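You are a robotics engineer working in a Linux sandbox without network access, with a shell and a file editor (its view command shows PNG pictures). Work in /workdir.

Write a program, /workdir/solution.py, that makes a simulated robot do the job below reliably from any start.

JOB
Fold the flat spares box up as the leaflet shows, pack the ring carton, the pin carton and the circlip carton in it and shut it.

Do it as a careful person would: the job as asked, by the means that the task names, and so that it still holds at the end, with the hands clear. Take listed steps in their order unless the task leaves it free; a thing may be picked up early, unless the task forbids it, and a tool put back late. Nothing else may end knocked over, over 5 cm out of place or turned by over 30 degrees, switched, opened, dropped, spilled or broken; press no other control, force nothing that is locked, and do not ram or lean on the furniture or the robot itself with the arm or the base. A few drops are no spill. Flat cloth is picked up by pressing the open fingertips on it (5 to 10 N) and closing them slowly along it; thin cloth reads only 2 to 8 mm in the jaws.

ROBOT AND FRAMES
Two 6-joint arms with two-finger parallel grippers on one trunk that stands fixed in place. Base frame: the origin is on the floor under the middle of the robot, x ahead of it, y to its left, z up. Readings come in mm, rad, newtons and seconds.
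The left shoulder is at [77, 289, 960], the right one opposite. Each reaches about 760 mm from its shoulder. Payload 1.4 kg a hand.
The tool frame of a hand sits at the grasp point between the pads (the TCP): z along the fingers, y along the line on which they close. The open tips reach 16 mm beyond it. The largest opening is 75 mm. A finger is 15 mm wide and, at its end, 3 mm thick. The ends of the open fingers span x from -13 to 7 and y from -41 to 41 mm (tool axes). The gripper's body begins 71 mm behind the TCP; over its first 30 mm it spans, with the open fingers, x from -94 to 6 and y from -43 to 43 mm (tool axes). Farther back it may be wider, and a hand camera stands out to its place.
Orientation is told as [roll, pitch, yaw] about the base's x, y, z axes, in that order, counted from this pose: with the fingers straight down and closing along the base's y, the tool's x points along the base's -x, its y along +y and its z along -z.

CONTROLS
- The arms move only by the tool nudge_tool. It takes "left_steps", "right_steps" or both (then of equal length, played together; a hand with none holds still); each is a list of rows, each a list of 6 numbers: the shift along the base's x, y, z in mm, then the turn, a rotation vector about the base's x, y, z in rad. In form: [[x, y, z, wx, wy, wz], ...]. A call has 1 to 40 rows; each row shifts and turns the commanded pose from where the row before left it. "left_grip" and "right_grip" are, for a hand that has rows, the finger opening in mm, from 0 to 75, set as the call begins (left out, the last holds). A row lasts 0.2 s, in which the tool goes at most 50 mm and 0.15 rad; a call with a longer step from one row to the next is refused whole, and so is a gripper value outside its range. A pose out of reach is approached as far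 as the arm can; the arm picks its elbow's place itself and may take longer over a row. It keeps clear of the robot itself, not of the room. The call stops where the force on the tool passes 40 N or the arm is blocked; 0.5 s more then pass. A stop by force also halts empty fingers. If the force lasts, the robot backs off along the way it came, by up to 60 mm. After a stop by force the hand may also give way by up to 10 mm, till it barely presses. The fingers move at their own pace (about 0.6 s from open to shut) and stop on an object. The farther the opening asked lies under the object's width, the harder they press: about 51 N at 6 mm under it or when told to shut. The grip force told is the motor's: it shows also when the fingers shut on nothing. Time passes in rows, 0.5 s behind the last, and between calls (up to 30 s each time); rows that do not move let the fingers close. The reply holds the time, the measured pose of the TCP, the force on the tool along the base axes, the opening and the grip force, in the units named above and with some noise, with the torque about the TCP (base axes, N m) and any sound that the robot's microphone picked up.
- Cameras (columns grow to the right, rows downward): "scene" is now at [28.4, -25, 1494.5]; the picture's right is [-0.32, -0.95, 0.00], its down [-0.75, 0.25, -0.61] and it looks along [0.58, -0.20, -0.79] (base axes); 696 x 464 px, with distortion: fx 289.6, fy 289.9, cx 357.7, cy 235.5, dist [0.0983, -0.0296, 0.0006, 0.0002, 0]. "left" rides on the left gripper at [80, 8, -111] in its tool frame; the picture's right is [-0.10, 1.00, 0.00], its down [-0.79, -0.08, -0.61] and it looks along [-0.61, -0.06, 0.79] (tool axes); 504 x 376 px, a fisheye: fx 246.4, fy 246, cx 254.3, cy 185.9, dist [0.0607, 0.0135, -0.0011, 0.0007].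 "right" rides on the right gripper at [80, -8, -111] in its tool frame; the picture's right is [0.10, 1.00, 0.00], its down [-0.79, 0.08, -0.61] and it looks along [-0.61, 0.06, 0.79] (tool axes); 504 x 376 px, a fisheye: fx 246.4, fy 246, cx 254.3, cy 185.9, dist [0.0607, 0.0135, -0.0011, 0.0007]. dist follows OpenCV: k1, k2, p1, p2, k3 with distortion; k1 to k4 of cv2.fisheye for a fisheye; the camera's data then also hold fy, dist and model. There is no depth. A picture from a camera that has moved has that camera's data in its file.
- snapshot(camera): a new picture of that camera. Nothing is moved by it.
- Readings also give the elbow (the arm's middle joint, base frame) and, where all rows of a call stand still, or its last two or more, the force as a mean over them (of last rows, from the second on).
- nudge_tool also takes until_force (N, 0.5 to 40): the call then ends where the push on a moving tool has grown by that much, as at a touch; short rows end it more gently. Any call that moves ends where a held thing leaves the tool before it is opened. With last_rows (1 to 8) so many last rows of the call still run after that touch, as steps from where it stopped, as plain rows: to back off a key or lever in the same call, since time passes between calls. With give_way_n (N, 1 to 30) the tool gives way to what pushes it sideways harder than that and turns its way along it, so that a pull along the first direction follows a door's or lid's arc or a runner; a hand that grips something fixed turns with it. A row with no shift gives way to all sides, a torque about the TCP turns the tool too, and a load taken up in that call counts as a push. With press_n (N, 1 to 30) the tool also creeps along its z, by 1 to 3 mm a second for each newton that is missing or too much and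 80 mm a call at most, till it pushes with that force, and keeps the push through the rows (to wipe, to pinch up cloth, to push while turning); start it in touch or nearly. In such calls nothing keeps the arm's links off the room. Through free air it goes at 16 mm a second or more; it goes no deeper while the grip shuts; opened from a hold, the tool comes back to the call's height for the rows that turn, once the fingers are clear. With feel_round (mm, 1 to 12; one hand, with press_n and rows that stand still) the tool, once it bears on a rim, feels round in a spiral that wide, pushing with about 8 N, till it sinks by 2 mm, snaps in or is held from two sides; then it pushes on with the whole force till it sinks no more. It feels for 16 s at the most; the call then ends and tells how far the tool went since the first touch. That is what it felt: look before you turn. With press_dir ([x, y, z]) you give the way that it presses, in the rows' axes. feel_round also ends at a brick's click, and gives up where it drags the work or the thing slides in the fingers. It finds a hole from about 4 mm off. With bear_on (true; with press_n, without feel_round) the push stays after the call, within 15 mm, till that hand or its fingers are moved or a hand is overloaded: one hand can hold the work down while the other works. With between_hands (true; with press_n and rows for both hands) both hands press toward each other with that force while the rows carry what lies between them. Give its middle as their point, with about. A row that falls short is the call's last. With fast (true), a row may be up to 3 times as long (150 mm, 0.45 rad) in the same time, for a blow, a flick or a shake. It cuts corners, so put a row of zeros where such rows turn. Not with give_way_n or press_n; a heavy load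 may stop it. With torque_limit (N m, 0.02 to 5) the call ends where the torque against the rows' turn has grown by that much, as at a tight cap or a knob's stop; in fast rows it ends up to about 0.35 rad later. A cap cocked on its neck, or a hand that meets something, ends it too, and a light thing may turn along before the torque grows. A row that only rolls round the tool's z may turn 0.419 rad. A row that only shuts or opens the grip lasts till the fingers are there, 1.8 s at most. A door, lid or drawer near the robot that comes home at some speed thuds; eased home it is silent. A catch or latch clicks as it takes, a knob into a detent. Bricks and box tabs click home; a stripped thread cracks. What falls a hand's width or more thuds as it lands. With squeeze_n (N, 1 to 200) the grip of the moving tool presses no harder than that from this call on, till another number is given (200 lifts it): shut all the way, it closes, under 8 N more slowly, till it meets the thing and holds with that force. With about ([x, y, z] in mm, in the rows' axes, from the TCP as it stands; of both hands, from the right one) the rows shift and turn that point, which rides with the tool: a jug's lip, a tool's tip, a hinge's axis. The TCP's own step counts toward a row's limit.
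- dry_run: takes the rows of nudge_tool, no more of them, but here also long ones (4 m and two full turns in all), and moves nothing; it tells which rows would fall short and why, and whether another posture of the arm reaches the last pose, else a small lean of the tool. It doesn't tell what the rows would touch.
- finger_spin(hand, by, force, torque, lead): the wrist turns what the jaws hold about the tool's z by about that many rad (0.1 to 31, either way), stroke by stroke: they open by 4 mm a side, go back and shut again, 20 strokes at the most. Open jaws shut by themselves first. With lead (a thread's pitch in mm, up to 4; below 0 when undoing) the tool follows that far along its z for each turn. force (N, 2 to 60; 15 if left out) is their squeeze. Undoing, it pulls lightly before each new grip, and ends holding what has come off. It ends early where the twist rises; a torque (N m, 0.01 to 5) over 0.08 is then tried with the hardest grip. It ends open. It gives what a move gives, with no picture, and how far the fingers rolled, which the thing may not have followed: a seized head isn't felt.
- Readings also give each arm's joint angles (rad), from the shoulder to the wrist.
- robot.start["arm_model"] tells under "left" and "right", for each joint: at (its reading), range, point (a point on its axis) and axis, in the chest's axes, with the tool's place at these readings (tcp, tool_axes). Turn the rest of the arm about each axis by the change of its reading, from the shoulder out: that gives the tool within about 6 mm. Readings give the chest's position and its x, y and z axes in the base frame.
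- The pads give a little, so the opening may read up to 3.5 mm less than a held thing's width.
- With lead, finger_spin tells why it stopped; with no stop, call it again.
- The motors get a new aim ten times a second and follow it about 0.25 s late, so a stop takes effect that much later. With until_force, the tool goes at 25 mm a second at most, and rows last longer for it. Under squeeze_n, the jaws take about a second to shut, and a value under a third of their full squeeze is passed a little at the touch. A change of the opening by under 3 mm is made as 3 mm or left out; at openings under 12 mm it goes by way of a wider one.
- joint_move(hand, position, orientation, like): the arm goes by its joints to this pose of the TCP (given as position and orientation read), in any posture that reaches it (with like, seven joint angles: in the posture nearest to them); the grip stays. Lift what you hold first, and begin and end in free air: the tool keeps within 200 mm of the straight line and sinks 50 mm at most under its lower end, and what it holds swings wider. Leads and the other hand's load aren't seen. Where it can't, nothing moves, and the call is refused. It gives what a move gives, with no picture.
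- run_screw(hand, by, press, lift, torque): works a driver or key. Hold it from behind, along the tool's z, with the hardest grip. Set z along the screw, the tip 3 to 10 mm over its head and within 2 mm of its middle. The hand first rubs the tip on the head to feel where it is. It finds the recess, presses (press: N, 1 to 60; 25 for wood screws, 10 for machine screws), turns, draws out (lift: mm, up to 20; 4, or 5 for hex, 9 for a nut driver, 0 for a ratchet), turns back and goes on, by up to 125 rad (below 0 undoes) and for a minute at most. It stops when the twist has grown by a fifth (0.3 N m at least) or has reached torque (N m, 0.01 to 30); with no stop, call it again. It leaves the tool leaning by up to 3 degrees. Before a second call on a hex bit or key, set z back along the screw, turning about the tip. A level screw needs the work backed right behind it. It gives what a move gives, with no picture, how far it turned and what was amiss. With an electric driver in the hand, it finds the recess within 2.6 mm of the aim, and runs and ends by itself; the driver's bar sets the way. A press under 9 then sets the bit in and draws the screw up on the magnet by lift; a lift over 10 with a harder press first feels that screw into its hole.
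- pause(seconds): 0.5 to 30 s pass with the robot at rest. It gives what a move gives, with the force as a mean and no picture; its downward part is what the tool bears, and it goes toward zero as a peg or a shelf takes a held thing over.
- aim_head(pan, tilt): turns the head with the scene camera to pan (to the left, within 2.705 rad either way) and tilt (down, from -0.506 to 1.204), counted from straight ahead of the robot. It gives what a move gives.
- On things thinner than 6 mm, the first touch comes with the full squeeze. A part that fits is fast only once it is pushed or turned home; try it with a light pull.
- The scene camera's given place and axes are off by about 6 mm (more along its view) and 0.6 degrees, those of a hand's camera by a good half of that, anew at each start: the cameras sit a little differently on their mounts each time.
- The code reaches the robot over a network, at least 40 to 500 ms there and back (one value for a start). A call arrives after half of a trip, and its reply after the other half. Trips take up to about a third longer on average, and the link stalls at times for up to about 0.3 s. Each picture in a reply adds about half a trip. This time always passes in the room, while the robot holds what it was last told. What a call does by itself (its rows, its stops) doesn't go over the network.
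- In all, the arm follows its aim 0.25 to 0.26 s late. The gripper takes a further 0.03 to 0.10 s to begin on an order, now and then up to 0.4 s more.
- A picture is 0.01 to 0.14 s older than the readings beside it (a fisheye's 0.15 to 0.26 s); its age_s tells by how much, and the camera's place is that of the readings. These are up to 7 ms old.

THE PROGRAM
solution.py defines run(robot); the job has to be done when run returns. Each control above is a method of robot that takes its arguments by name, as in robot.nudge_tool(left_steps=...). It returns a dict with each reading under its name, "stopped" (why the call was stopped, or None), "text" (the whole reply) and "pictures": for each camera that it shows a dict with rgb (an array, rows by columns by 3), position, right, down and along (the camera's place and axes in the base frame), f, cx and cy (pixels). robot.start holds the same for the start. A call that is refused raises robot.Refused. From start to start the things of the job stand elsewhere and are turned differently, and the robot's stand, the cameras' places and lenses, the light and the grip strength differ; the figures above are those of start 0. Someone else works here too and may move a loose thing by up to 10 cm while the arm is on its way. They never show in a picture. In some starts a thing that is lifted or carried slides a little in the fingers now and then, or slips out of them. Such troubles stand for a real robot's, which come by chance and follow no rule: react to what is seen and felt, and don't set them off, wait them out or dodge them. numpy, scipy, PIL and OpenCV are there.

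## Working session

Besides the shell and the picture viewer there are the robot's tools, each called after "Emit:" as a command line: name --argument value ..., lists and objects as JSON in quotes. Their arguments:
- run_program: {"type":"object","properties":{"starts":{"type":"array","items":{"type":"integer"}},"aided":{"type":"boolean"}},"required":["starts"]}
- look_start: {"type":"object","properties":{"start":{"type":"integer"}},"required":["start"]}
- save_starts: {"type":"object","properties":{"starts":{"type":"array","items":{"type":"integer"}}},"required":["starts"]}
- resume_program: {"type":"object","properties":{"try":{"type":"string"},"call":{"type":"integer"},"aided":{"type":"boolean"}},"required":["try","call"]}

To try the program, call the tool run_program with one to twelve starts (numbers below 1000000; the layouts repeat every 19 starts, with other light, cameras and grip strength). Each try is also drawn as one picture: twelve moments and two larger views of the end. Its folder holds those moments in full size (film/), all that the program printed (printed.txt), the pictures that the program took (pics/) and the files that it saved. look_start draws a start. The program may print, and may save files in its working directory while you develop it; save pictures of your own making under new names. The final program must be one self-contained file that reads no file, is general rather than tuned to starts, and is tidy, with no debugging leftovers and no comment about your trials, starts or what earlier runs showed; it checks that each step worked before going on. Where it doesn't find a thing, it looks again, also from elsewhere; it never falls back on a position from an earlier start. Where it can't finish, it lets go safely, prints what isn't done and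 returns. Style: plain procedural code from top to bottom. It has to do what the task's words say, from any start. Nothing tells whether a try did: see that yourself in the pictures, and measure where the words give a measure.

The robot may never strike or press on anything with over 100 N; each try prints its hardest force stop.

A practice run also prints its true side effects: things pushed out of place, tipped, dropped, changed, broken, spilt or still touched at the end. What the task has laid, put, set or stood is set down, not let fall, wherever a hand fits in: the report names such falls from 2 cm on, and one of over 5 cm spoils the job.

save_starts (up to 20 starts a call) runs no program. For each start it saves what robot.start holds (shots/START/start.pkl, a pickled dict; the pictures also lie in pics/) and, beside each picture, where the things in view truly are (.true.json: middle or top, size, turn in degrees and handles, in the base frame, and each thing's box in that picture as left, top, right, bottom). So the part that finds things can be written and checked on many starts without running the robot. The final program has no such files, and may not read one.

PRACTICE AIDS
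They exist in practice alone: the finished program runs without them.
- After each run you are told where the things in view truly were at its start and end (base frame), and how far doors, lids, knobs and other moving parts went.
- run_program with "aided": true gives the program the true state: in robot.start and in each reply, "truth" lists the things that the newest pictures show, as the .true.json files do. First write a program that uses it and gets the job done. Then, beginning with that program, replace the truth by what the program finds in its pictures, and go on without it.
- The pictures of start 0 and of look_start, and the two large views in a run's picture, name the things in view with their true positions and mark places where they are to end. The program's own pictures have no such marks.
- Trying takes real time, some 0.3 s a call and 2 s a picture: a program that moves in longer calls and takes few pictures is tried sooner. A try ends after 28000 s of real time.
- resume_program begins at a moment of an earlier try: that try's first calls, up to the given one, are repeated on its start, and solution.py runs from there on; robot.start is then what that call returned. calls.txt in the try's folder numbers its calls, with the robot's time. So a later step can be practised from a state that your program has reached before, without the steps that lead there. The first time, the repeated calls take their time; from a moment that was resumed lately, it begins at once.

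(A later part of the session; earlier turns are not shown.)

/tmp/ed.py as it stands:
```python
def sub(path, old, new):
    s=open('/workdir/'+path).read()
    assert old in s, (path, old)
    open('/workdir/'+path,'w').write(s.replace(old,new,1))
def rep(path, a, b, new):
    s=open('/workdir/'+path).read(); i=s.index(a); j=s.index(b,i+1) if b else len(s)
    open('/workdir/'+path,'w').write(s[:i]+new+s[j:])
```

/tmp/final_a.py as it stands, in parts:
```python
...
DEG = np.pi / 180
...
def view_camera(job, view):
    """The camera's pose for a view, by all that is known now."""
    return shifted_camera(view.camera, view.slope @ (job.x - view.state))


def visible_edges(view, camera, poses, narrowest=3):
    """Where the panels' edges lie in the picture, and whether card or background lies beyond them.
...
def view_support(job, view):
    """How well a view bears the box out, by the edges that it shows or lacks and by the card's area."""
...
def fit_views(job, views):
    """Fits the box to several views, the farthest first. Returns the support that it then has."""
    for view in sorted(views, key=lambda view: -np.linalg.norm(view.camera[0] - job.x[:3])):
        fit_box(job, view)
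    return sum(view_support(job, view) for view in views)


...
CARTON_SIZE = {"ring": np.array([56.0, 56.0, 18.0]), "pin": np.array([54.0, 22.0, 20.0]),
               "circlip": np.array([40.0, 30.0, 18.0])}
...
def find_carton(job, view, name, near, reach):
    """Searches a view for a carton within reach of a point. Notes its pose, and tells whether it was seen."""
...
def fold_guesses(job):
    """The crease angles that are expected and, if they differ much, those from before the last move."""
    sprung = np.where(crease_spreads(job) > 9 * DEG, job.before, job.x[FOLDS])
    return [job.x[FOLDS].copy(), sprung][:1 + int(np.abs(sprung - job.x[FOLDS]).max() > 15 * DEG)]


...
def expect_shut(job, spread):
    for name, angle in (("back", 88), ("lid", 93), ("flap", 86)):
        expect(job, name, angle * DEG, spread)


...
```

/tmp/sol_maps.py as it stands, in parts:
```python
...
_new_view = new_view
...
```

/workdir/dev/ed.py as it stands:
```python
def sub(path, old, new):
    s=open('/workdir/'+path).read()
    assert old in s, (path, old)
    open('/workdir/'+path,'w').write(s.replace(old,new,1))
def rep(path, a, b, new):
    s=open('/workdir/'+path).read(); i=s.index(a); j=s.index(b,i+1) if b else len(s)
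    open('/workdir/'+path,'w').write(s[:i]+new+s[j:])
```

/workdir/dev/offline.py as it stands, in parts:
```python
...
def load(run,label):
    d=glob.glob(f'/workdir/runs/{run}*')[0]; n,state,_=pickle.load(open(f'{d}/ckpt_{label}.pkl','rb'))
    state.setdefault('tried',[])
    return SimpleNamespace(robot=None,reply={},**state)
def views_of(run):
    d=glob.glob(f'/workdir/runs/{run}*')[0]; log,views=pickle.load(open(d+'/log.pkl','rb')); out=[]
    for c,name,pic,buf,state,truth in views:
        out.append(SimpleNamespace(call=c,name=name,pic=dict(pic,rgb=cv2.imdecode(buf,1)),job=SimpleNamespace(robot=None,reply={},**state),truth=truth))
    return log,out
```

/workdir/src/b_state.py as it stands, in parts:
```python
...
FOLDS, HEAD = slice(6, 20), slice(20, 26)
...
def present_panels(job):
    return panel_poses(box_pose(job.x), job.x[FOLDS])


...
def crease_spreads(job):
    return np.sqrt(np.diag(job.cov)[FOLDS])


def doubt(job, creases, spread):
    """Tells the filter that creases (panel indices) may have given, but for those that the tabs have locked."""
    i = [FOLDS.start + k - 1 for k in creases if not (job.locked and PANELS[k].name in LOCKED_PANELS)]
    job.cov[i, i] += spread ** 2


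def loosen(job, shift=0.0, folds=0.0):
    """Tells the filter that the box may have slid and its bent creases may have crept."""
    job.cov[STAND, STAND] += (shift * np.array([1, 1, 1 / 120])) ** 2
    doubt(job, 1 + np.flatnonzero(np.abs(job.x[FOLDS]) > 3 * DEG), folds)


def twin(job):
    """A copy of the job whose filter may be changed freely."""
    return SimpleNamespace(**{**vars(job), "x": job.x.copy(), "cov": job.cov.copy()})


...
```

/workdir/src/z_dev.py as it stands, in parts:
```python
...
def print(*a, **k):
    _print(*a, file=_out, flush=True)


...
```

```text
truly, parts that move: flat spares box back wall turns from 90 (shut) to 0 (open) degrees: -0 at the start, -0.8 to 90.6 on the way, 87.5 at the end; flat spares box right side turns from 90 (shut) to 0 (open) degrees: 0 at the start, 0 to 136.2 on the way, 88.8 at the end; flat spares box front wall turns from 90 (shut) to 0 (open) degrees: -0 at the start, -0 to 98.5 on the way, 89.5 at the end; flat spares box right back ear turns from 90 (shut) to 0 (open) degrees: 0 at the start, -3.5 to 151.3 on the way, 90 at the end; flat spares box wall top turns from 90 (shut) to 0 (open) degrees: -0 at the start, -0 to 97.6 on the way, 81 at the end; flat spares box right front ear turns from 90 (shut) to 0 (open) degrees: -0 at the start, -3.5 to 126.3 on the way, 89.6 at the end; flat spares box left side turns from 90 (shut) to 0 (open) degrees: 0 at the start, 0 to 134.9 on the way, 89.7 at the end; flat spares box inner wall turns from 90 (shut) to 0 (open) degrees: -0 at the start, -1.3 to 109.9 on the way, 98 at the end
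The box is folded, packed and shut.

start 152: the program ran to its end; ended at 1583 s after 755 calls; force stops 0; side effects: none; picture: runs/120_start152/film.png
truly, at the start (base frame, mm): flat spares box middle [484.0, 100.0, 741.0], turned -9.0 degrees; ring carton middle [482.0, -226.0, 749.0], turned -63.0 degrees; flat spares box inside top [484.0, 102.0, 743.0], turned -9.0 degrees; pin carton middle [589.0, -179.0, 750.0], turned -159.0 degrees; circlip carton middle [415.0, -128.0, 749.0], turned 177.0 degrees; flat spares box left side middle [365.0, 118.0, 741.0], turned to 0.0 degrees (shut 90.0, open 0.0); flat spares box left front ear middle [350.0, 22.0, 741.0], turned to -0.0 degrees (shut 90.0, open 0.0); flat spares box left back ear middle [379.0, 212.0, 741.0], turned to 0.0 degrees (shut 90.0, open 0.0); flat spares box front wall middle [470.0, 6.0, 741.0], turned to -0.0 degrees (shut 90.0, open 0.0); flat spares box wall top middle [466.0, -21.0, 741.0], turned to -0.0 degrees (shut 90.0, open 0.0); flat spares box inner wall middle [462.0, -48.0, 741.0], turned to -0.0 degrees (shut 90.0, open 0.0); flat spares box left lid wing middle [403.0, 304.0, 741.0], turned to 0.0 degrees (shut 90.0, open 0.0); flat spares box back wall middle [498.0, 195.0, 741.0], turned to -0.0 degrees (shut 90.0, open 0.0); flat spares box lid middle [511.0, 285.0, 741.0], turned to -0.0 degrees (shut 90.0, open 0.0); flat spares box right side middle [603.0, 82.0, 741.0], turned to 0.0 degrees (shut 90.0, open 0.0); flat spares box right front ear middle [589.0, -14.0, 741.0], turned to -0.0 degrees (shut 90.0, open 0.0)
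truly, at the end (base frame, mm): flat spares box inside top [445.0, 54.0, 743.0], turned 0.0 degrees; flat spares box left back ear middle [376.0, 121.0, 766.0], turned to 89.4 degrees (shut 90.0, open 0.0); flat spares box back wall middle [446.0, 125.0, 766.0], turned to 87.5 degrees (shut 90.0, open 0.0); flat spares box left lid wing middle [353.0, 57.0, 769.0], turned to 88.7 degrees (shut 90.0, open 0.0); flat spares box left side middle [349.0, 53.0, 766.0], turned to 89.7 degrees (shut 90.0, open 0.0); flat spares box lid middle [445.0, 59.0, 787.0], turned to 94.8 degrees (shut 90.0, open 0.0)
truly, parts that move: flat spares box left side turns from 90 (shut) to 0 (open) degrees: 0 at the start, 0 to 131.3 on the way, 89.7 at the end; flat spares box left front ear turns from 90 (shut) to 0 (open) degrees: -0 at the start, -0 to 131.4 on the way, 89.6 at the end; flat spares box left back ear turns from 90 (shut) to 0 (open) degrees: 0 at the start, 0 to 154.9 on the way, 89.4 at the end; flat spares box front wall turns from 90 (shut) to 0 (open) degrees: -0 at the start, -0 to 99.8 on the way, 89.5 at the end; flat spares box wall top turns from 90 (shut) to 0 (open) degrees: -0 at the start, -0 to 98.3 on the way, 80.6 at the end; flat spares box inner wall turns from 90 (shut) to 0 (open) degrees: -0 at the start, -1.3 to 109.6 on the way, 98.5 at the end; flat spares box left lid wing turns from 90 (shut) to 0 (open) degrees: 0 at the start, -0.6 to 155.1 on the way, 88.7 at the end; flat spares box back wall turns from 90 (shut) to 0 (open) degrees: -0 at the start, -0.3 to 90.5 on the way, 87.5 at the end
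The box is folded, packed and shut.

start 153: the program ran to its end; ended at 847 s after 326 calls; force stops 0; side effects: none; picture: runs/120_start153/film.png
truly, at the start (base frame, mm): flat spares box middle [490.0, 120.0, 741.0], turned 4.0 degrees; ring carton middle [612.0, -178.0, 749.0], turned -52.0 degrees; flat spares box inside top [490.0, 122.0, 743.0], turned 4.0 degrees; pin carton middle [485.0, -88.0, 750.0], turned 15.0 degrees; circlip carton middle [445.0, -173.0, 749.0], turned -140.0 degrees; flat spares box left back ear middle [364.0, 207.0, 741.0], turned to 0.0 degrees (shut 90.0, open 0.0); flat spares box left side middle [370.0, 112.0, 741.0], turned to 0.0 degrees (shut 90.0, open 0.0); flat spares box left lid wing middle [368.0, 302.0, 741.0], turned to 0.0 degrees (shut 90.0, open 0.0); flat spares box back wall middle [484.0, 216.0, 741.0], turned to -0.0 degrees (shut 90.0, open 0.0); flat spares box left front ear middle [376.0, 15.0, 741.0], turned to -0.0 degrees (shut 90.0, open 0.0); flat spares box lid middle [478.0, 306.0, 741.0], turned to 0.0 degrees (shut 90.0, open 0.0); flat spares box front wall middle [497.0, 25.0, 741.0], turned to -0.0 degrees (shut 90.0, open 0.0); flat spares box wall top middle [498.0, -3.0, 741.0], turned to -0.0 degrees (shut 90.0, open 0.0); flat spares box lid flap middle [473.0, 392.0, 741.0], turned to 0.0 degrees (shut 90.0, open 0.0); flat spares box inner wall middle [500.0, -30.0, 741.0], turned to -0.0 degrees (shut 90.0, open 0.0); flat spares box right back ear middle [604.0, 223.0, 741.0], turned to 0.0 degrees (shut 90.0, open 0.0)
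truly, at the end (base frame, mm): flat spares box middle [453.0, 125.0, 742.0], turned 15.0 degrees; ring carton middle [612.0, -178.0, 749.0], turned -52.0 degrees; flat spares box inside top [452.0, 126.0, 743.0], turned 15.0 degrees; pin carton middle [485.0, -88.0, 750.0], turned 15.0 degrees; circlip carton middle [445.0, -173.0, 749.0], turned -140.0 degrees; flat spares box lid flap middle [384.0, 388.0, 741.0], turned to 0.0 degrees (shut 90.0, open 0.0); flat spares box left lid wing middle [298.0, 280.0, 742.0], turned to 0.1 degrees (shut 90.0, open 0.0); flat spares box lid middle [406.0, 305.0, 741.0], turned to -0.0 degrees (shut 90.0, open 0.0); flat spares box left back ear middle [362.0, 177.0, 770.0], turned to 79.5 degrees (shut 90.0, open 0.0); flat spares box back wall middle [429.0, 217.0, 742.0], turned to 0.0 degrees (shut 90.0, open 0.0); flat spares box right lid wing middle [512.0, 336.0, 742.0], turned to 0.6 degrees (shut 90.0, open 0.0); flat spares box right back ear middle [508.0, 212.0, 771.0], turned to 85.0 degrees (shut 90.0, open 0.0); flat spares box left side middle [355.0, 99.0, 765.0], turned to 79.2 degrees (shut 90.0, open 0.0); flat spares box right side middle [551.0, 150.0, 765.0], turned to 77.9 degrees (shut 90.0, open 0.0)
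truly, parts that move: flat spares box left back ear turns from 90 (shut) to 0 (open) degrees: 0 at the start, -1 to 134.6 on the way, 79.5 at the end; flat spares box left side turns from 90 (shut) to 0 (open) degrees: 0 at the start, 0 to 134.6 on the way, 79.2 at the end; flat spares box left lid wing turns from 90 (shut) to 0 (open) degrees: 0 at the start, 0 to 0.1 on the way, 0.1 at the end; flat spares box back wall turns from 90 (shut) to 0 (open) degrees: -0 at the start, -0.7 to 0.4 on the way, 0 at the end; flat spares box left front ear turns from 90 (shut) to 0 (open) degrees: -0 at the start, -1 to 127 on the way, 73 at the end; flat spares box lid turns from 90 (shut) to 0 (open) degrees: 0 at the start, 0 to 0.1 on the way, -0 at the end; flat spares box front wall turns from 90 (shut) to 0 (open) degrees: -0 at the start, -0 to 0.4 on the way, 0.2 at the end; flat spares box wall top turns from 90 (shut) to 0 (open) degrees: -0 at the start, -0 to -0 on the way, -0 at the end
Stopped, as an ear does not stay folded in. Not done: folding the ears in; raising the front wall; rolling the inner wall over till its tabs click; squaring the back ears; raising the back wall; folding the lid's wings and flap; packing the cartons; shutting the lid.
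```

```bash
cd /workdir && for d in runs/120_*; do echo "$d: $(cat $d/printed.txt | tr '\n' ' ' | cut -c1-300)"; done
```

```text
runs/120_start142: The box is folded, packed and shut. 
runs/120_start143: Stopped, as a wing of the lid does not stay folded in. Not done: shutting the lid. 
runs/120_start144: The box is folded, packed and shut. 
runs/120_start145: The box is folded, packed and shut. 
runs/120_start146: The box is folded, packed and shut. 
runs/120_start147: The box is folded, packed and shut. 
runs/120_start148: The box is folded, packed and shut. 
runs/120_start149: The box is folded, packed and shut. 
runs/120_start150: The box is folded, packed and shut. 
runs/120_start151: The box is folded, packed and shut. 
runs/120_start152: The box is folded, packed and shut. 
runs/120_start153: Stopped, as an ear does not stay folded in. Not done: folding the ears in; raising the front wall; rolling the inner wall over till its tabs click; squaring the back ears; raising the back wall; folding the lid's wings and flap; packing the cartons; shutting the lid. 
```

View /workdir/runs/120_start143/film.png

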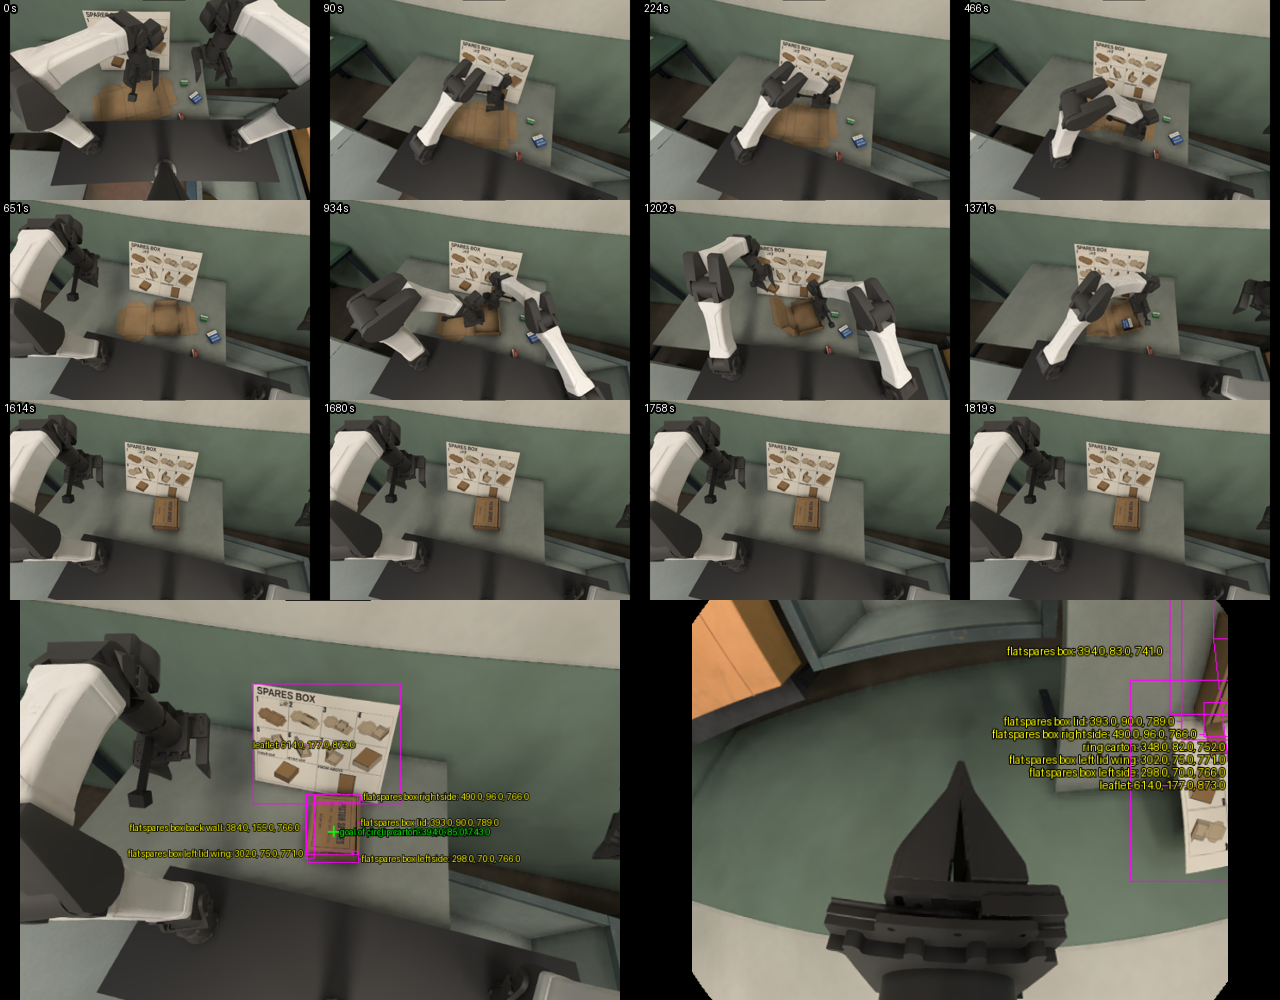

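View /workdir/runs/120_start153/film.png

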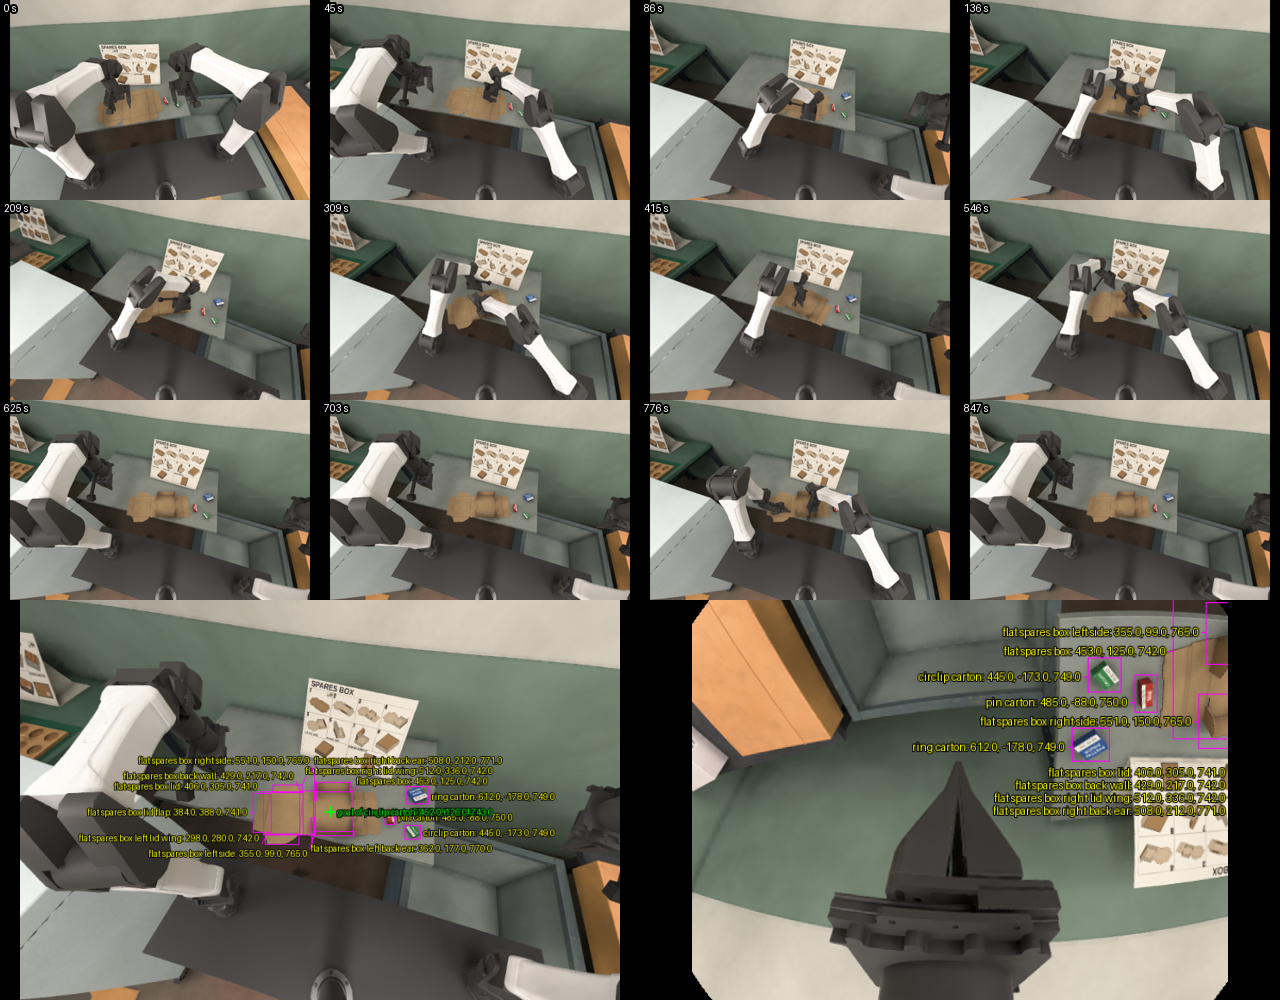

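```bash
cd /workdir && ls runs/120_start143/pics | wc -l; ls runs/120_start143/pics | tail -8; ls runs/120_start153/pics | wc -l; ls runs/120_start153/pics | tail -8; awk '{print $1,$4}' runs/120_start153/calls.txt | tail -150 | awk '{printf "%s ", ($2=="nudge_tool"?".":$1":"substr($2,1,2))} END{print ""}'
```

```text
360
756_right.json
756_right.png
758_scene.json
758_scene.png
759_left.json
759_left.png
760_right.json
760_right.png
180
360_scene.json
360_scene.png
367_scene.json
367_scene.png
368_left.json
368_left.png
369_right.json
369_right.png
. . . . . . 183:pa . 185:sn 186:sn 187:sn . . . . . 193:sn . . . . . . . . 202:pa . 204:sn 205:sn 206:sn . . . . 211:sn . . . . . . 218:ai 219:sn . . . . 224:sn . . . . . . . . 233:pa . 235:sn 236:sn 237:sn . . . . 242:sn . . 245:pa . 247:sn 248:sn 249:sn . . . . 254:ai 255:sn 256:sn 257:sn . . . 261:sn 262:sn 263:sn . . . . . . . . 272:pa . 274:sn 275:sn 276:sn . . . . 281:ai 282:sn 283:sn 284:sn . . . 288:sn 289:sn 290:sn . . . . . . . . 299:pa . 301:sn 302:sn 303:sn . . . . . . 310:sn . . 313:pa . 315:sn 316:sn 317:sn . . . . . 323:ai 324:sn 325:sn 326:sn 
```

```bash
cd /workdir && ls runs/120_start143/pics | grep png | tail -52 | tr '\n' ' '; echo; cat runs/120_start143/pics/758_scene.json | head -c 900; echo; cat runs/120_start143/pics/759_left.json | head -c 700; echo; sed -n '/^def take_picture/,/^def visible_edges/p' solution.py | head -90; sed -n '/^def find_carton/,/^def [a-z_]*leaflet/p' solution.py | head -60
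```

```text
560_right.png 571_right.png 575_left.png 583_left.png 586_left.png 594_left.png 595_right.png 596_scene.png 608_left.png 611_left.png 621_left.png 632_left.png 636_right.png 645_right.png 656_right.png 658_right.png 665_left.png 678_right.png 679_left.png 680_scene.png 709_scene.png 710_left.png 711_right.png 713_scene.png 715_right.png 716_left.png 717_scene.png 724_left.png 725_right.png 726_scene.png 732_scene.png 733_left.png 734_right.png 736_scene.png 737_left.png 738_right.png 740_scene.png 742_scene.png 743_left.png 744_right.png 746_scene.png 747_left.png 748_right.png 750_scene.png 751_left.png 752_right.png 754_scene.png 755_left.png 756_right.png 758_scene.png 759_left.png 760_right.png 
{"position": [24.9, 16.1, 1487.7], "right": [0.2212, -0.9752, 0.0], "down": [-0.8214, -0.1863, -0.5391], "along": [0.5257, 0.1192, -0.8422], "f": 317.0, "cx": 357.7, "cy": 235.5, "fy": 317.3, "dist": [0.0983, -0.0296, 0.0006, 0.0002, 0], "model": "radial", "age_s": 0.028}
{"position": [199.8, 351.1, 1123.5], "right": [-0.228, 0.973, 0.0336], "down": [0.5749, 0.1067, 0.8113], "along": [0.7858, 0.2043, -0.5837], "f": 246.4, "cx": 254.3, "cy": 185.9, "fy": 246.0, "dist": [0.0607, 0.0135, -0.0011, 0.0007], "model": "fisheye", "age_s": 0.188}
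def take_picture(job, name):
    return job.robot.snapshot(camera=name)["pictures"][name]


def colour_maps(picture):
    """Warmth (log of red over blue) and log brightness."""
    rgb = cv2.GaussianBlur(picture["rgb"].astype(np.float32), (0, 0), 0.7) + 6
    return np.log(rgb[..., 0] / rgb[..., 2]), np.log(rgb.mean(2))


def soft(values, width):
    return np.clip(values / width, -1, 1)


def sample(image, pixels, beyond=np.nan):
    pixels = np.asarray(pixels, np.float32)
    flat = pixels.reshape(-1, pixels.shape[-2], 2) if pixels.ndim > 2 else pixels[None]
    if flat.size == 0:
        return np.zeros(pixels.shape[:-1], np.float32)
    values = cv2.remap(image, flat, None, cv2.INTER_LINEAR, borderMode=cv2.BORDER_CONSTANT, borderValue=beyond)
    return values.reshape(pixels.shape[:-1] + image.shape[2:])


def robot_mask(job, name, picture, camera):
    """1 where the robot may hide the scene, or the lens gives no picture."""
    mask = np.zeros(picture["rgb"].shape[:2], np.uint8)
    shapes = [SHELF] if name == "scene" else []
    for hand in HANDS:
        parts = arm_shapes(job, hand)
        shapes += parts[:3] if hand == name else parts
        if job.arms[hand].load is not None:
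            shapes.append(place(tool_pose(job, hand), job.arms[hand].load))
    for points in shapes:
        points = points[unit(local(camera, points))[:, 2] > (0.3 if name == "scene" else 0.05)]
        if len(points) > 2:
            cv2.fillConvexPoly(mask, cv2.convexHull(project(picture, camera, points).round().astype(np.int32)), 1)
    if name != "scene":
        rows, columns = np.indices(mask.shape)
        mask[np.hypot(columns - picture["cx"], rows - picture["cy"]) > 1.13 * picture["f"]] = 1
    size = 5 if name == "scene" else 9
    return cv2.dilate(mask, np.ones((size, size), np.uint8)).astype(np.float32)


def new_view(job, name, picture):
    camera, slope = camera_state(job, name, picture)
    warmth, light = colour_maps(picture)
    return SimpleNamespace(name=name, picture=picture, camera=camera, slope=slope, state=job.x.copy(), warmth=warmth,
                           light=light, mask=robot_mask(job, name, picture, camera), card=0.45, cardness=None, fit=None)


def shifted_camera(camera, change):
    return camera[0] + change[:3], turn(change[3:]) @ camera[1]


def view_camera(job, view):
    """The camera's pose for a view, by all that is known now."""
    return shifted_camera(view.camera, view.slope @ (job.x - view.state))


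def visible_edges(view, camera, poses, narrowest=3):
def find_carton(job, view, name, near, reach):
    """Searches a view for a carton within reach of a point. Notes its pose, and tells whether it was seen."""
    size = CARTON_SIZE[name]
    top = table_height(job) + size[2]
    chart = table_map(job, view, near, reach + 60, 2.0, top - 4)
    coloured = cv2.blur(((carton_likeness(chart, name) > 0) & chart.seen).astype(np.float32), (21, 21)) * 42 ** 2
    coloured *= np.linalg.norm(chart.points[..., :2] - near[:2], axis=-1) < reach
    coloured *= (local(job.leaflet, chart.points)[..., 0] < 150) & (leaflet_gaps(job, chart.points) > 0)
    if coloured.max() < 160:
        return False
    middle = chart.points.reshape(-1, 3)[coloured.argmax()]
    chart = table_map(job, view, middle, 110, 1.0, top)
    label = soft(chart.colours.min(-1) - 0.2, 0.08)
    likeness = np.maximum(carton_likeness(chart, name), label)
    score, x, y, yaw = match_shape(chart, likeness, [CARTON_POINTS * size - [0, 0, size[2] / 2]], chart.points[110, 110], 32,
                                   np.arange(0, 180, 3) * DEG, 6)
    if score > 0.3:
        job.cartons[name] = np.array([x, y, top - size[2] / 2]), spin(2, yaw)
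    return score > 0.3


def block_gaps(pose, half, points):
    return np.linalg.norm(np.maximum(np.abs(local(pose, points)) - half, 0), axis=-1)


def leaflet_gaps(job, points):
```

```bash
cd /workdir && ./build.py all
```

```text
(no output)
```

Emit:
run_program --starts '[143,153]' --aided true

```text
start 143: the program ran to its end; ended at 1636 s after 688 calls; force stops 0; side effects: none; picture: runs/121_start143/film.png
truly, at the start (base frame, mm): flat spares box middle [331.0, 113.0, 741.0], turned 15.0 degrees; ring carton middle [319.0, -183.0, 749.0], turned 128.0 degrees; flat spares box inside top [331.0, 114.0, 743.0], turned 15.0 degrees; pin carton middle [199.0, -94.0, 750.0], turned -164.0 degrees; circlip carton middle [416.0, -123.0, 749.0], turned 89.0 degrees; flat spares box left side middle [214.0, 82.0, 741.0], turned to 0.0 degrees (shut 90.0, open 0.0); flat spares box left front ear middle [239.0, -12.0, 741.0], turned to -0.0 degrees (shut 90.0, open 0.0); flat spares box left back ear middle [191.0, 175.0, 741.0], turned to 0.0 degrees (shut 90.0, open 0.0); flat spares box front wall middle [355.0, 20.0, 741.0], turned to -0.0 degrees (shut 90.0, open 0.0); flat spares box back wall middle [307.0, 205.0, 741.0], turned to -0.0 degrees (shut 90.0, open 0.0); flat spares box wall top middle [362.0, -7.0, 741.0], turned to -0.0 degrees (shut 90.0, open 0.0); flat spares box inner wall middle [369.0, -33.0, 741.0], turned to -0.0 degrees (shut 90.0, open 0.0); flat spares box right side middle [448.0, 143.0, 741.0], turned to 0.0 degrees (shut 90.0, open 0.0); flat spares box left lid wing middle [177.0, 268.0, 741.0], turned to 0.0 degrees (shut 90.0, open 0.0); flat spares box lid middle [284.0, 293.0, 741.0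], turned to -0.0 degrees (shut 90.0, open 0.0); flat spares box right front ear middle [472.0, 49.0, 741.0], turned to -0.0 degrees (shut 90.0, open 0.0)
truly, at the end (base frame, mm): flat spares box middle [396.0, 89.0, 741.0], turned 9.0 degrees; flat spares box inside top [396.0, 91.0, 743.0], turned 9.0 degrees; flat spares box back wall middle [385.0, 161.0, 766.0], turned to 87.6 degrees (shut 90.0, open 0.0); flat spares box left back ear middle [317.0, 146.0, 766.0], turned to 89.6 degrees (shut 90.0, open 0.0); flat spares box lid middle [395.0, 96.0, 786.0], turned to 95.3 degrees (shut 90.0, open 0.0); flat spares box left lid wing middle [304.0, 80.0, 768.0], turned to 88.8 degrees (shut 90.0, open 0.0); flat spares box left side middle [301.0, 75.0, 766.0], turned to 89.7 degrees (shut 90.0, open 0.0); leaflet middle [614.0, 177.0, 873.0], turned -91.0 degrees; flat spares box right side middle [492.0, 104.0, 766.0], turned to 89.7 degrees (shut 90.0, open 0.0); flat spares box wall top middle [407.0, 21.0, 790.0], turned to 87.1 degrees (shut 90.0, open 0.0)
truly, parts that move: flat spares box left side turns from 90 (shut) to 0 (open) degrees: 0 at the start, 0 to 135.9 on the way, 89.7 at the end; flat spares box left front ear turns from 90 (shut) to 0 (open) degrees: -0 at the start, -2.9 to 131 on the way, 89.9 at the end; flat spares box left back ear turns from 90 (shut) to 0 (open) degrees: 0 at the start, -2.9 to 155.9 on the way, 89.6 at the end; flat spares box front wall turns from 90 (shut) to 0 (open) degrees: -0 at the start, -0.1 to 97.5 on the way, 89.4 at the end; flat spares box back wall turns from 90 (shut) to 0 (open) degrees: -0 at the start, -0.5 to 90.6 on the way, 87.6 at the end; flat spares box wall top turns from 90 (shut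) to 0 (open) degrees: -0 at the start, -0 to 97.4 on the way, 87.1 at the end; flat spares box inner wall turns from 90 (shut) to 0 (open) degrees: -0 at the start, -1.2 to 109.3 on the way, 92 at the end; flat spares box right side turns from 90 (shut) to 0 (open) degrees: 0 at the start, 0 to 134.2 on the way, 89.7 at the end

start 153: the program ran to its end; ended at 1523 s after 658 calls; force stops 0; side effects: none; picture: runs/121_start153/film.png
truly, at the start (base frame, mm): flat spares box middle [490.0, 120.0, 741.0], turned 4.0 degrees; ring carton middle [612.0, -178.0, 749.0], turned -52.0 degrees; flat spares box inside top [490.0, 122.0, 743.0], turned 4.0 degrees; pin carton middle [485.0, -88.0, 750.0], turned 15.0 degrees; circlip carton middle [445.0, -173.0, 749.0], turned -140.0 degrees; flat spares box left back ear middle [364.0, 207.0, 741.0], turned to 0.0 degrees (shut 90.0, open 0.0); flat spares box left side middle [370.0, 112.0, 741.0], turned to 0.0 degrees (shut 90.0, open 0.0); flat spares box left lid wing middle [368.0, 302.0, 741.0], turned to 0.0 degrees (shut 90.0, open 0.0); flat spares box back wall middle [484.0, 216.0, 741.0], turned to -0.0 degrees (shut 90.0, open 0.0); flat spares box left front ear middle [376.0, 15.0, 741.0], turned to -0.0 degrees (shut 90.0, open 0.0); flat spares box lid middle [478.0, 306.0, 741.0], turned to 0.0 degrees (shut 90.0, open 0.0); flat spares box front wall middle [497.0, 25.0, 741.0], turned to -0.0 degrees (shut 90.0, open 0.0); flat spares box wall top middle [498.0, -3.0, 741.0], turned to -0.0 degrees (shut 90.0, open 0.0); flat spares box lid flap middle [473.0, 392.0, 741.0], turned to 0.0 degrees (shut 90.0, open 0.0); flat spares box inner wall middle [500.0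, -30.0, 741.0], turned to -0.0 degrees (shut 90.0, open 0.0); flat spares box right back ear middle [604.0, 223.0, 741.0], turned to 0.0 degrees (shut 90.0, open 0.0)
truly, at the end (base frame, mm): flat spares box inside top [444.0, 49.0, 743.0], turned 0.0 degrees; flat spares box left back ear middle [374.0, 116.0, 766.0], turned to 89.4 degrees (shut 90.0, open 0.0); flat spares box back wall middle [444.0, 120.0, 766.0], turned to 87.4 degrees (shut 90.0, open 0.0); flat spares box left lid wing middle [352.0, 51.0, 771.0], turned to 88.0 degrees (shut 90.0, open 0.0); flat spares box lid middle [444.0, 54.0, 789.0], turned to 92.8 degrees (shut 90.0, open 0.0); flat spares box left side middle [348.0, 47.0, 766.0], turned to 89.5 degrees (shut 90.0, open 0.0)
truly, parts that move: flat spares box left back ear turns from 90 (shut) to 0 (open) degrees: 0 at the start, 0 to 154.4 on the way, 89.4 at the end; flat spares box left side turns from 90 (shut) to 0 (open) degrees: 0 at the start, 0 to 133.5 on the way, 89.5 at the end; flat spares box left lid wing turns from 90 (shut) to 0 (open) degrees: 0 at the start, -0.9 to 152.1 on the way, 88 at the end; flat spares box back wall turns from 90 (shut) to 0 (open) degrees: -0 at the start, -0.2 to 90.6 on the way, 87.4 at the end; flat spares box left front ear turns from 90 (shut) to 0 (open) degrees: -0 at the start, -0 to 127.5 on the way, 89.6 at the end; flat spares box lid turns from 90 (shut) to 0 (open) degrees: 0 at the start, 0 to 92.8 on the way, 92.8 at the end; flat spares box front wall turns from 90 (shut) to 0 (open) degrees: -0 at the start, -0.1 to 97.2 on the way, 89.5 at the end; flat spares box wall top turns from 90 (shut) to 0 (open) degrees: -0 at the start, -0 to 99 on the way, 81.2 at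 the end
```

```bash
cd /workdir && cp /tmp/final_a.py /tmp/keep.py; ./p "" 170 '!!|--- (end|fail)|Error|thud|MISS'
```

```text
== 121_start143
--- end at call 688, clock 1634
== 121_start153
 522 A 193/210 box 459 113 y46 (-3 -5 -1) bk 20 flp 46 w- 88/70MISS
 533 r 139/153 box 459 113 y46 (-2 -5 -1) w- 88/69MISS
 556 l 76/87 box 459 114 y46 (-2 -6 -0) w- 88/69MISS
 593 l 120/132 box 459 114 y46 (-2 -5 -0) w- 88/69MISS
 601 l 140/150 box 443 52 y-1 (-2 -7 +1) w- 88/69MISS
--- end at call 658, clock 1521
```

```bash
cd /workdir && cat > dev/replay.py <<'EOF'
"""replays look_again on the pictures of an unaided run, with the calibration of an aided run on the same start"""
exec(open('/workdir/dev/offline.py').read())
cv2.setNumThreads(1); np.set_printoptions(precision=0,suppress=True,linewidth=200)
def pic(run,name):
    p=json.load(open(f'/workdir/runs/{run}/pics/{name}.json')); p['rgb']=cv2.imread(f'/workdir/runs/{run}/pics/{name}.png')[...,::-1].copy(); return p
def parked(aided,label,stand):
    """the state at the first look with parked hands after a checkpoint"""
    log,V=views_of(aided); c=pickle.load(open(f'/workdir/runs/{aided}/ckpt_{label}.pkl','rb'))[0]
    i=max(i for i in range(len(V)-2) if V[i].call<=c and [v.name for v in V[i:i+3]]==['scene','left','right'])
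    job=V[i].job; T={}; [T.update(v.truth) for v in V[i:i+3]]; t=T['inside top']
    job.x[[0,1]]+=np.array(stand[:2])-t['centre'][:2]; job.x[5]+=(stand[2]-t['yaw'])*DEG
    return job
def overlay(job,view,box=None,z=4):
    im=cv2.resize(view.picture['rgb'][...,::-1],None,fx=z,fy=z,interpolation=cv2.INTER_CUBIC); raw=im.copy()
    e=visible_edges(view,view_camera(job,view),present_panels(job),0)
    for p in e.pixels: cv2.circle(im,tuple(((p+.5)*z).astype(int)),1,(0,255,255),-1)
    a,b=(e.pixels.min(0)-12).clip(0)*z,(e.pixels.max(0)+12)*z; s=np.s_[int(a[1]):int(b[1]),int(a[0]):int(b[0])]
    return np.hstack([raw[s],im[s]])
def tile(ims):
    w=max(i.shape[1] for i in ims); cv2.imwrite('/workdir/pic.png',np.vstack([np.pad(i,((0,4),(0,w-i.shape[1]),(0,0))) for i in ims]))
def again(job,views):
    fits=[]
    for folds in fold_guesses(job):
        trial=twin(job); trial.x[FOLDS]=folds; s=_read(trial,views); print('  first %.0f'%s,trial.x[FOLDS]/DEG,'%.2f'%_fit_share(views[:1]))
        doubt(trial, 1 + np.flatnonzero((crease_spreads(job) > 9 * DEG) | (job.x[FOLDS] > 30 * DEG)), 12 * DEG)
        fits.append((_read(trial,views),_fit_share(views[:1]),trial)); print('  second %.0f'%fits[-1][0],trial.x[FOLDS]/DEG,'%.2f'%fits[-1][1])
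    return max(fits,key=lambda f:f[0])[2]
EOF
cat > /tmp/r1.py <<'EOF'
exec(open('/workdir/dev/replay.py').read())
job=parked('121_start143','end',(394,85,8)); print(job.x[FOLDS]/DEG,crease_spreads(job)/DEG)
views=[_new_view(job,n.split('_')[1],pic('120_start143',n)) for n in ('709_scene','710_left','711_right')]
t=again(job,views)
shut=twin(t); expect_shut(shut,2*DEG); loosen(shut,5); a=fit_views(shut,views[:1]); print('shut',a,view_support(t,views[0]),_fit_share(views[:1]),shut.x[FOLDS]/DEG)
print([(n,find_carton(shut,views[0],n,shut.x[:3],90)) for n in CARTON_SIZE])
tile([overlay(t,views[0]),overlay(shut,views[0])])
EOF
cat > /tmp/r2.py <<'EOF'
exec(open('/workdir/dev/replay.py').read())
job=parked('121_start153','raise_front',(452,126,15)); print(job.x[FOLDS]/DEG,crease_spreads(job)/DEG)
import re
names=sorted(f[:-4] for f in os.listdir('/workdir/runs/120_start153/pics') if f.endswith('png'))
ims=[]
for i in range(30,len(names)-2):
    if [n[4:] for n in names[i:i+3]]==['scene','left','right']:
        print(names[i]); views=[_new_view(job,n[4:],pic('120_start153',n)) for n in names[i:i+3]]
        t=again(job,views)
ims=[overlay(t,v,z=3) for v in views]
w=max(i.shape[1] for i in ims); cv2.imwrite('/workdir/pic1.png',np.vstack([np.pad(i,((0,4),(0,w-i.shape[1]),(0,0))) for i in ims]))
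EOF
(python3 /tmp/r1.py > /tmp/o1.txt 2>&1 & python3 /tmp/r2.py > /tmp/o2.txt 2>&1; wait); cat /tmp/o1.txt /tmp/o2.txt
```

```text
Traceback (most recent call last):
  File "/tmp/r1.py", line 2, in <module>
    job=parked('121_start143','end',(394,85,8)); print(job.x[FOLDS]/DEG,crease_spreads(job)/DEG)
  File "<string>", line 10, in parked
KeyError: 'inside top'
Traceback (most recent call last):
  File "/tmp/r2.py", line 2, in <module>
    job=parked('121_start153','raise_front',(452,126,15)); print(job.x[FOLDS]/DEG,crease_spreads(job)/DEG)
  File "<string>", line 10, in parked
KeyError: 'inside top'
```

View /workdir/pic.png

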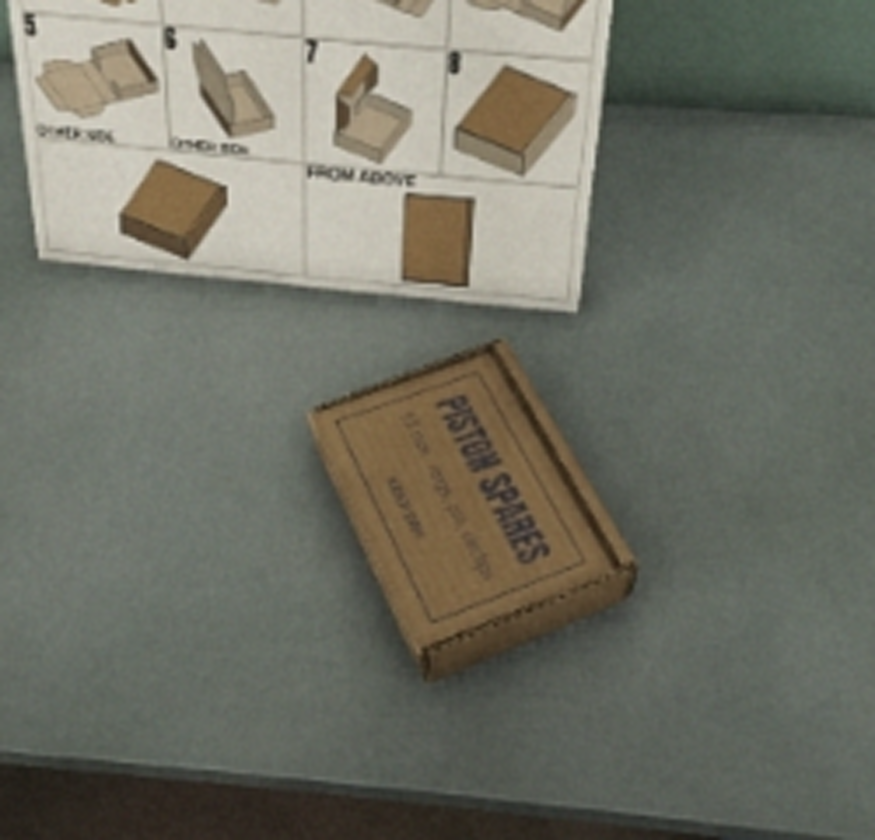

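View /workdir/pic1.png

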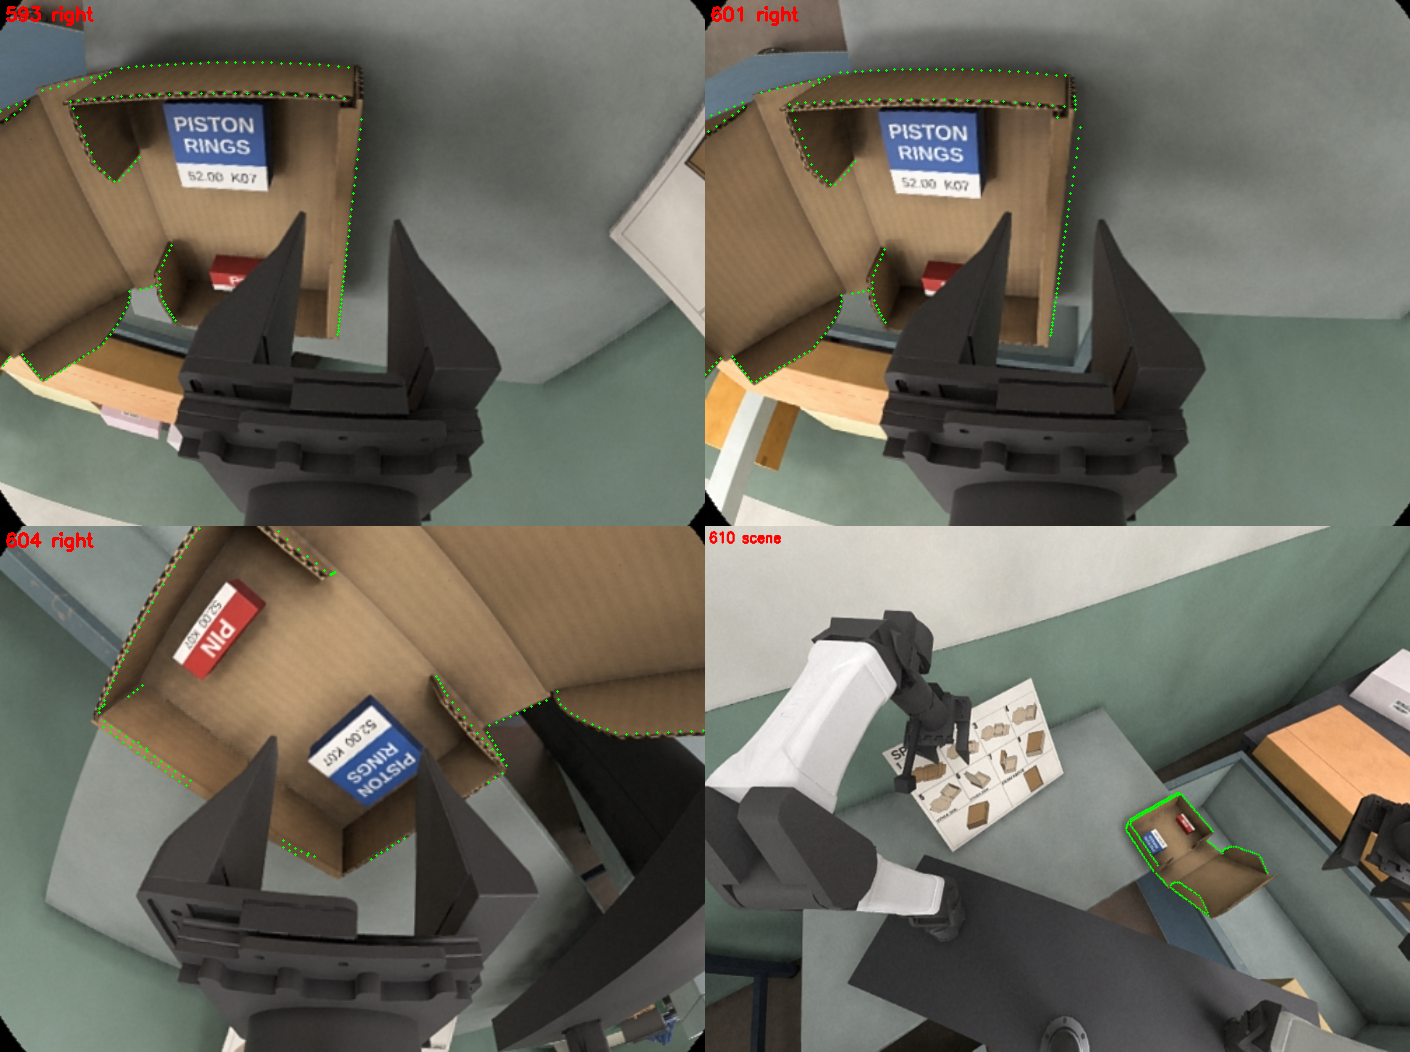

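```bash
cd /workdir && rm pic.png pic1.png; python3 - <<'EOF'
exec(open('/workdir/dev/ed.py').read())
sub('dev/replay.py',"""    job=V[i].job; T={}; [T.update(v.truth) for v in V[i:i+3]]; t=T['inside top']
    job.x[[0,1]]+=np.array(stand[:2])-t['centre'][:2]; job.x[5]+=(stand[2]-t['yaw'])*DEG
""","""    job=V[i].job; t=[t for n,_,_,r in log if n<=V[i].call+2 for t in r.get('truth') or [] if t['name']=='flat spares box'][-1]
    job.x[[0,1]]+=np.array(stand[:2])-t['centre'][:2]; job.x[5]+=(stand[2]-t['yaw'])*DEG
""")
EOF
sed -i 's/(394,85,8)/(394,83,8)/' /tmp/r1.py; sed -i 's/(452,126,15)/(453,125,15)/' /tmp/r2.py
(python3 /tmp/r1.py > /tmp/o1.txt 2>&1 & python3 /tmp/r2.py > /tmp/o2.txt 2>&1; wait); cat /tmp/o1.txt /tmp/o2.txt; ls pic*.png
```

```text
[ 89.  90.  91.  88.  88.  86.  89.  80. 100.  88.  93.  86.  89.  86.] [ 0.  1.  5.  0.  1.  5.  0.  1.  1. 29. 29. 29.  5.  5.]
  first 285 [ 89.  90.  91.  88.  88.  83.  89.  80. 100.  89.  90.  79.  89.  86.] 0.90
  second 294 [ 89.  90.  91.  88.  89.  83.  89.  80. 100.  89.  90.  79.  90.  21.] 0.81
  first 285 [ 89.  90.  91.  88.  88.  83.  89.  80. 100.  90.  93.  65.  89.  86.] 0.98
  second 288 [ 89.  90. 120.  88.  88.  83.  89.  80. 100.  89.  90.  66.  89.  86.] 0.94
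shut 118.60546272236294 119.99777128956443 0.8260869565217391 [ 89.  90.  91.  88.  89.  83.  89.  80. 100.  89.  92.  86.  90.  21.]
[('ring', False), ('pin', False), ('circlip', False)]
[76. 76. 80. 77. 81. 82.  0.  0.  0.  0.  0. -0. -0.  0.] [ 5. 26. 26.  5. 27. 26.  0.  0.  0.  0.  0.  0.  0.  0.]
295_scene
  first 786 [80. 76.  0. 76. 81. 87.  0.  0.  0.  0.  0. -0. -0.  0.] 0.99
  second 793 [76. 72.  0. 75. 81. 87.  0.  0.  0.  0.  0. -0. -0.  0.] 0.99
304_scene
  first 314 [72. 76. 77. 78. 81. 86.  0.  0.  0. -0. -0. -0. -0.  0.] 0.47
  second 317 [72. 76. 77. 78. 80. 86.  0.  0.  0. -0. -0. -0. -0.  0.] 0.48
323_scene
  first 798 [76. 75.  0. 75. 81. 88.  0.  0.  0.  0.  0. -0. -0.  0.] 0.97
  second 800 [79. 99.  0. 75. 81. 88.  0.  0.  0.  0.  0. -0. -0.  0.] 0.98
332_scene
  first 343 [72. 75. 78. 78. 79. 85.  0.  0.  0. -0.  0. -0. -0.  0.] 0.48
  second 342 [72. 75. 78. 78. 79. 85.  0.  0.  0. -0.  0. -0. -0.  0.] 0.49
367_scene
  first 805 [77. 73.  0. 74. 81. 86.  0.  0.  0.  0.  0. -0. -0.  0.] 0.99
  second 805 [77. 73.  0. 74. 81. 87.  0.  0.  0.  0.  0. -0. -0.  0.] 0.98
pic.png
pic1.png
```

```bash
cd /workdir && python3 - <<'EOF'
import cv2,numpy as np
a,b=cv2.imread('pic.png'),cv2.imread('pic1.png'); print(a.shape,b.shape)
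b=cv2.resize(b,None,fx=1200/b.shape[1],fy=1200/b.shape[1],interpolation=cv2.INTER_AREA); cv2.imwrite('pic1.png',b[:1100])
cv2.imwrite('pic.png',a[:a.shape[0]//2])
EOF
```

```text
(884, 702, 3) (1087, 1616, 3)
```

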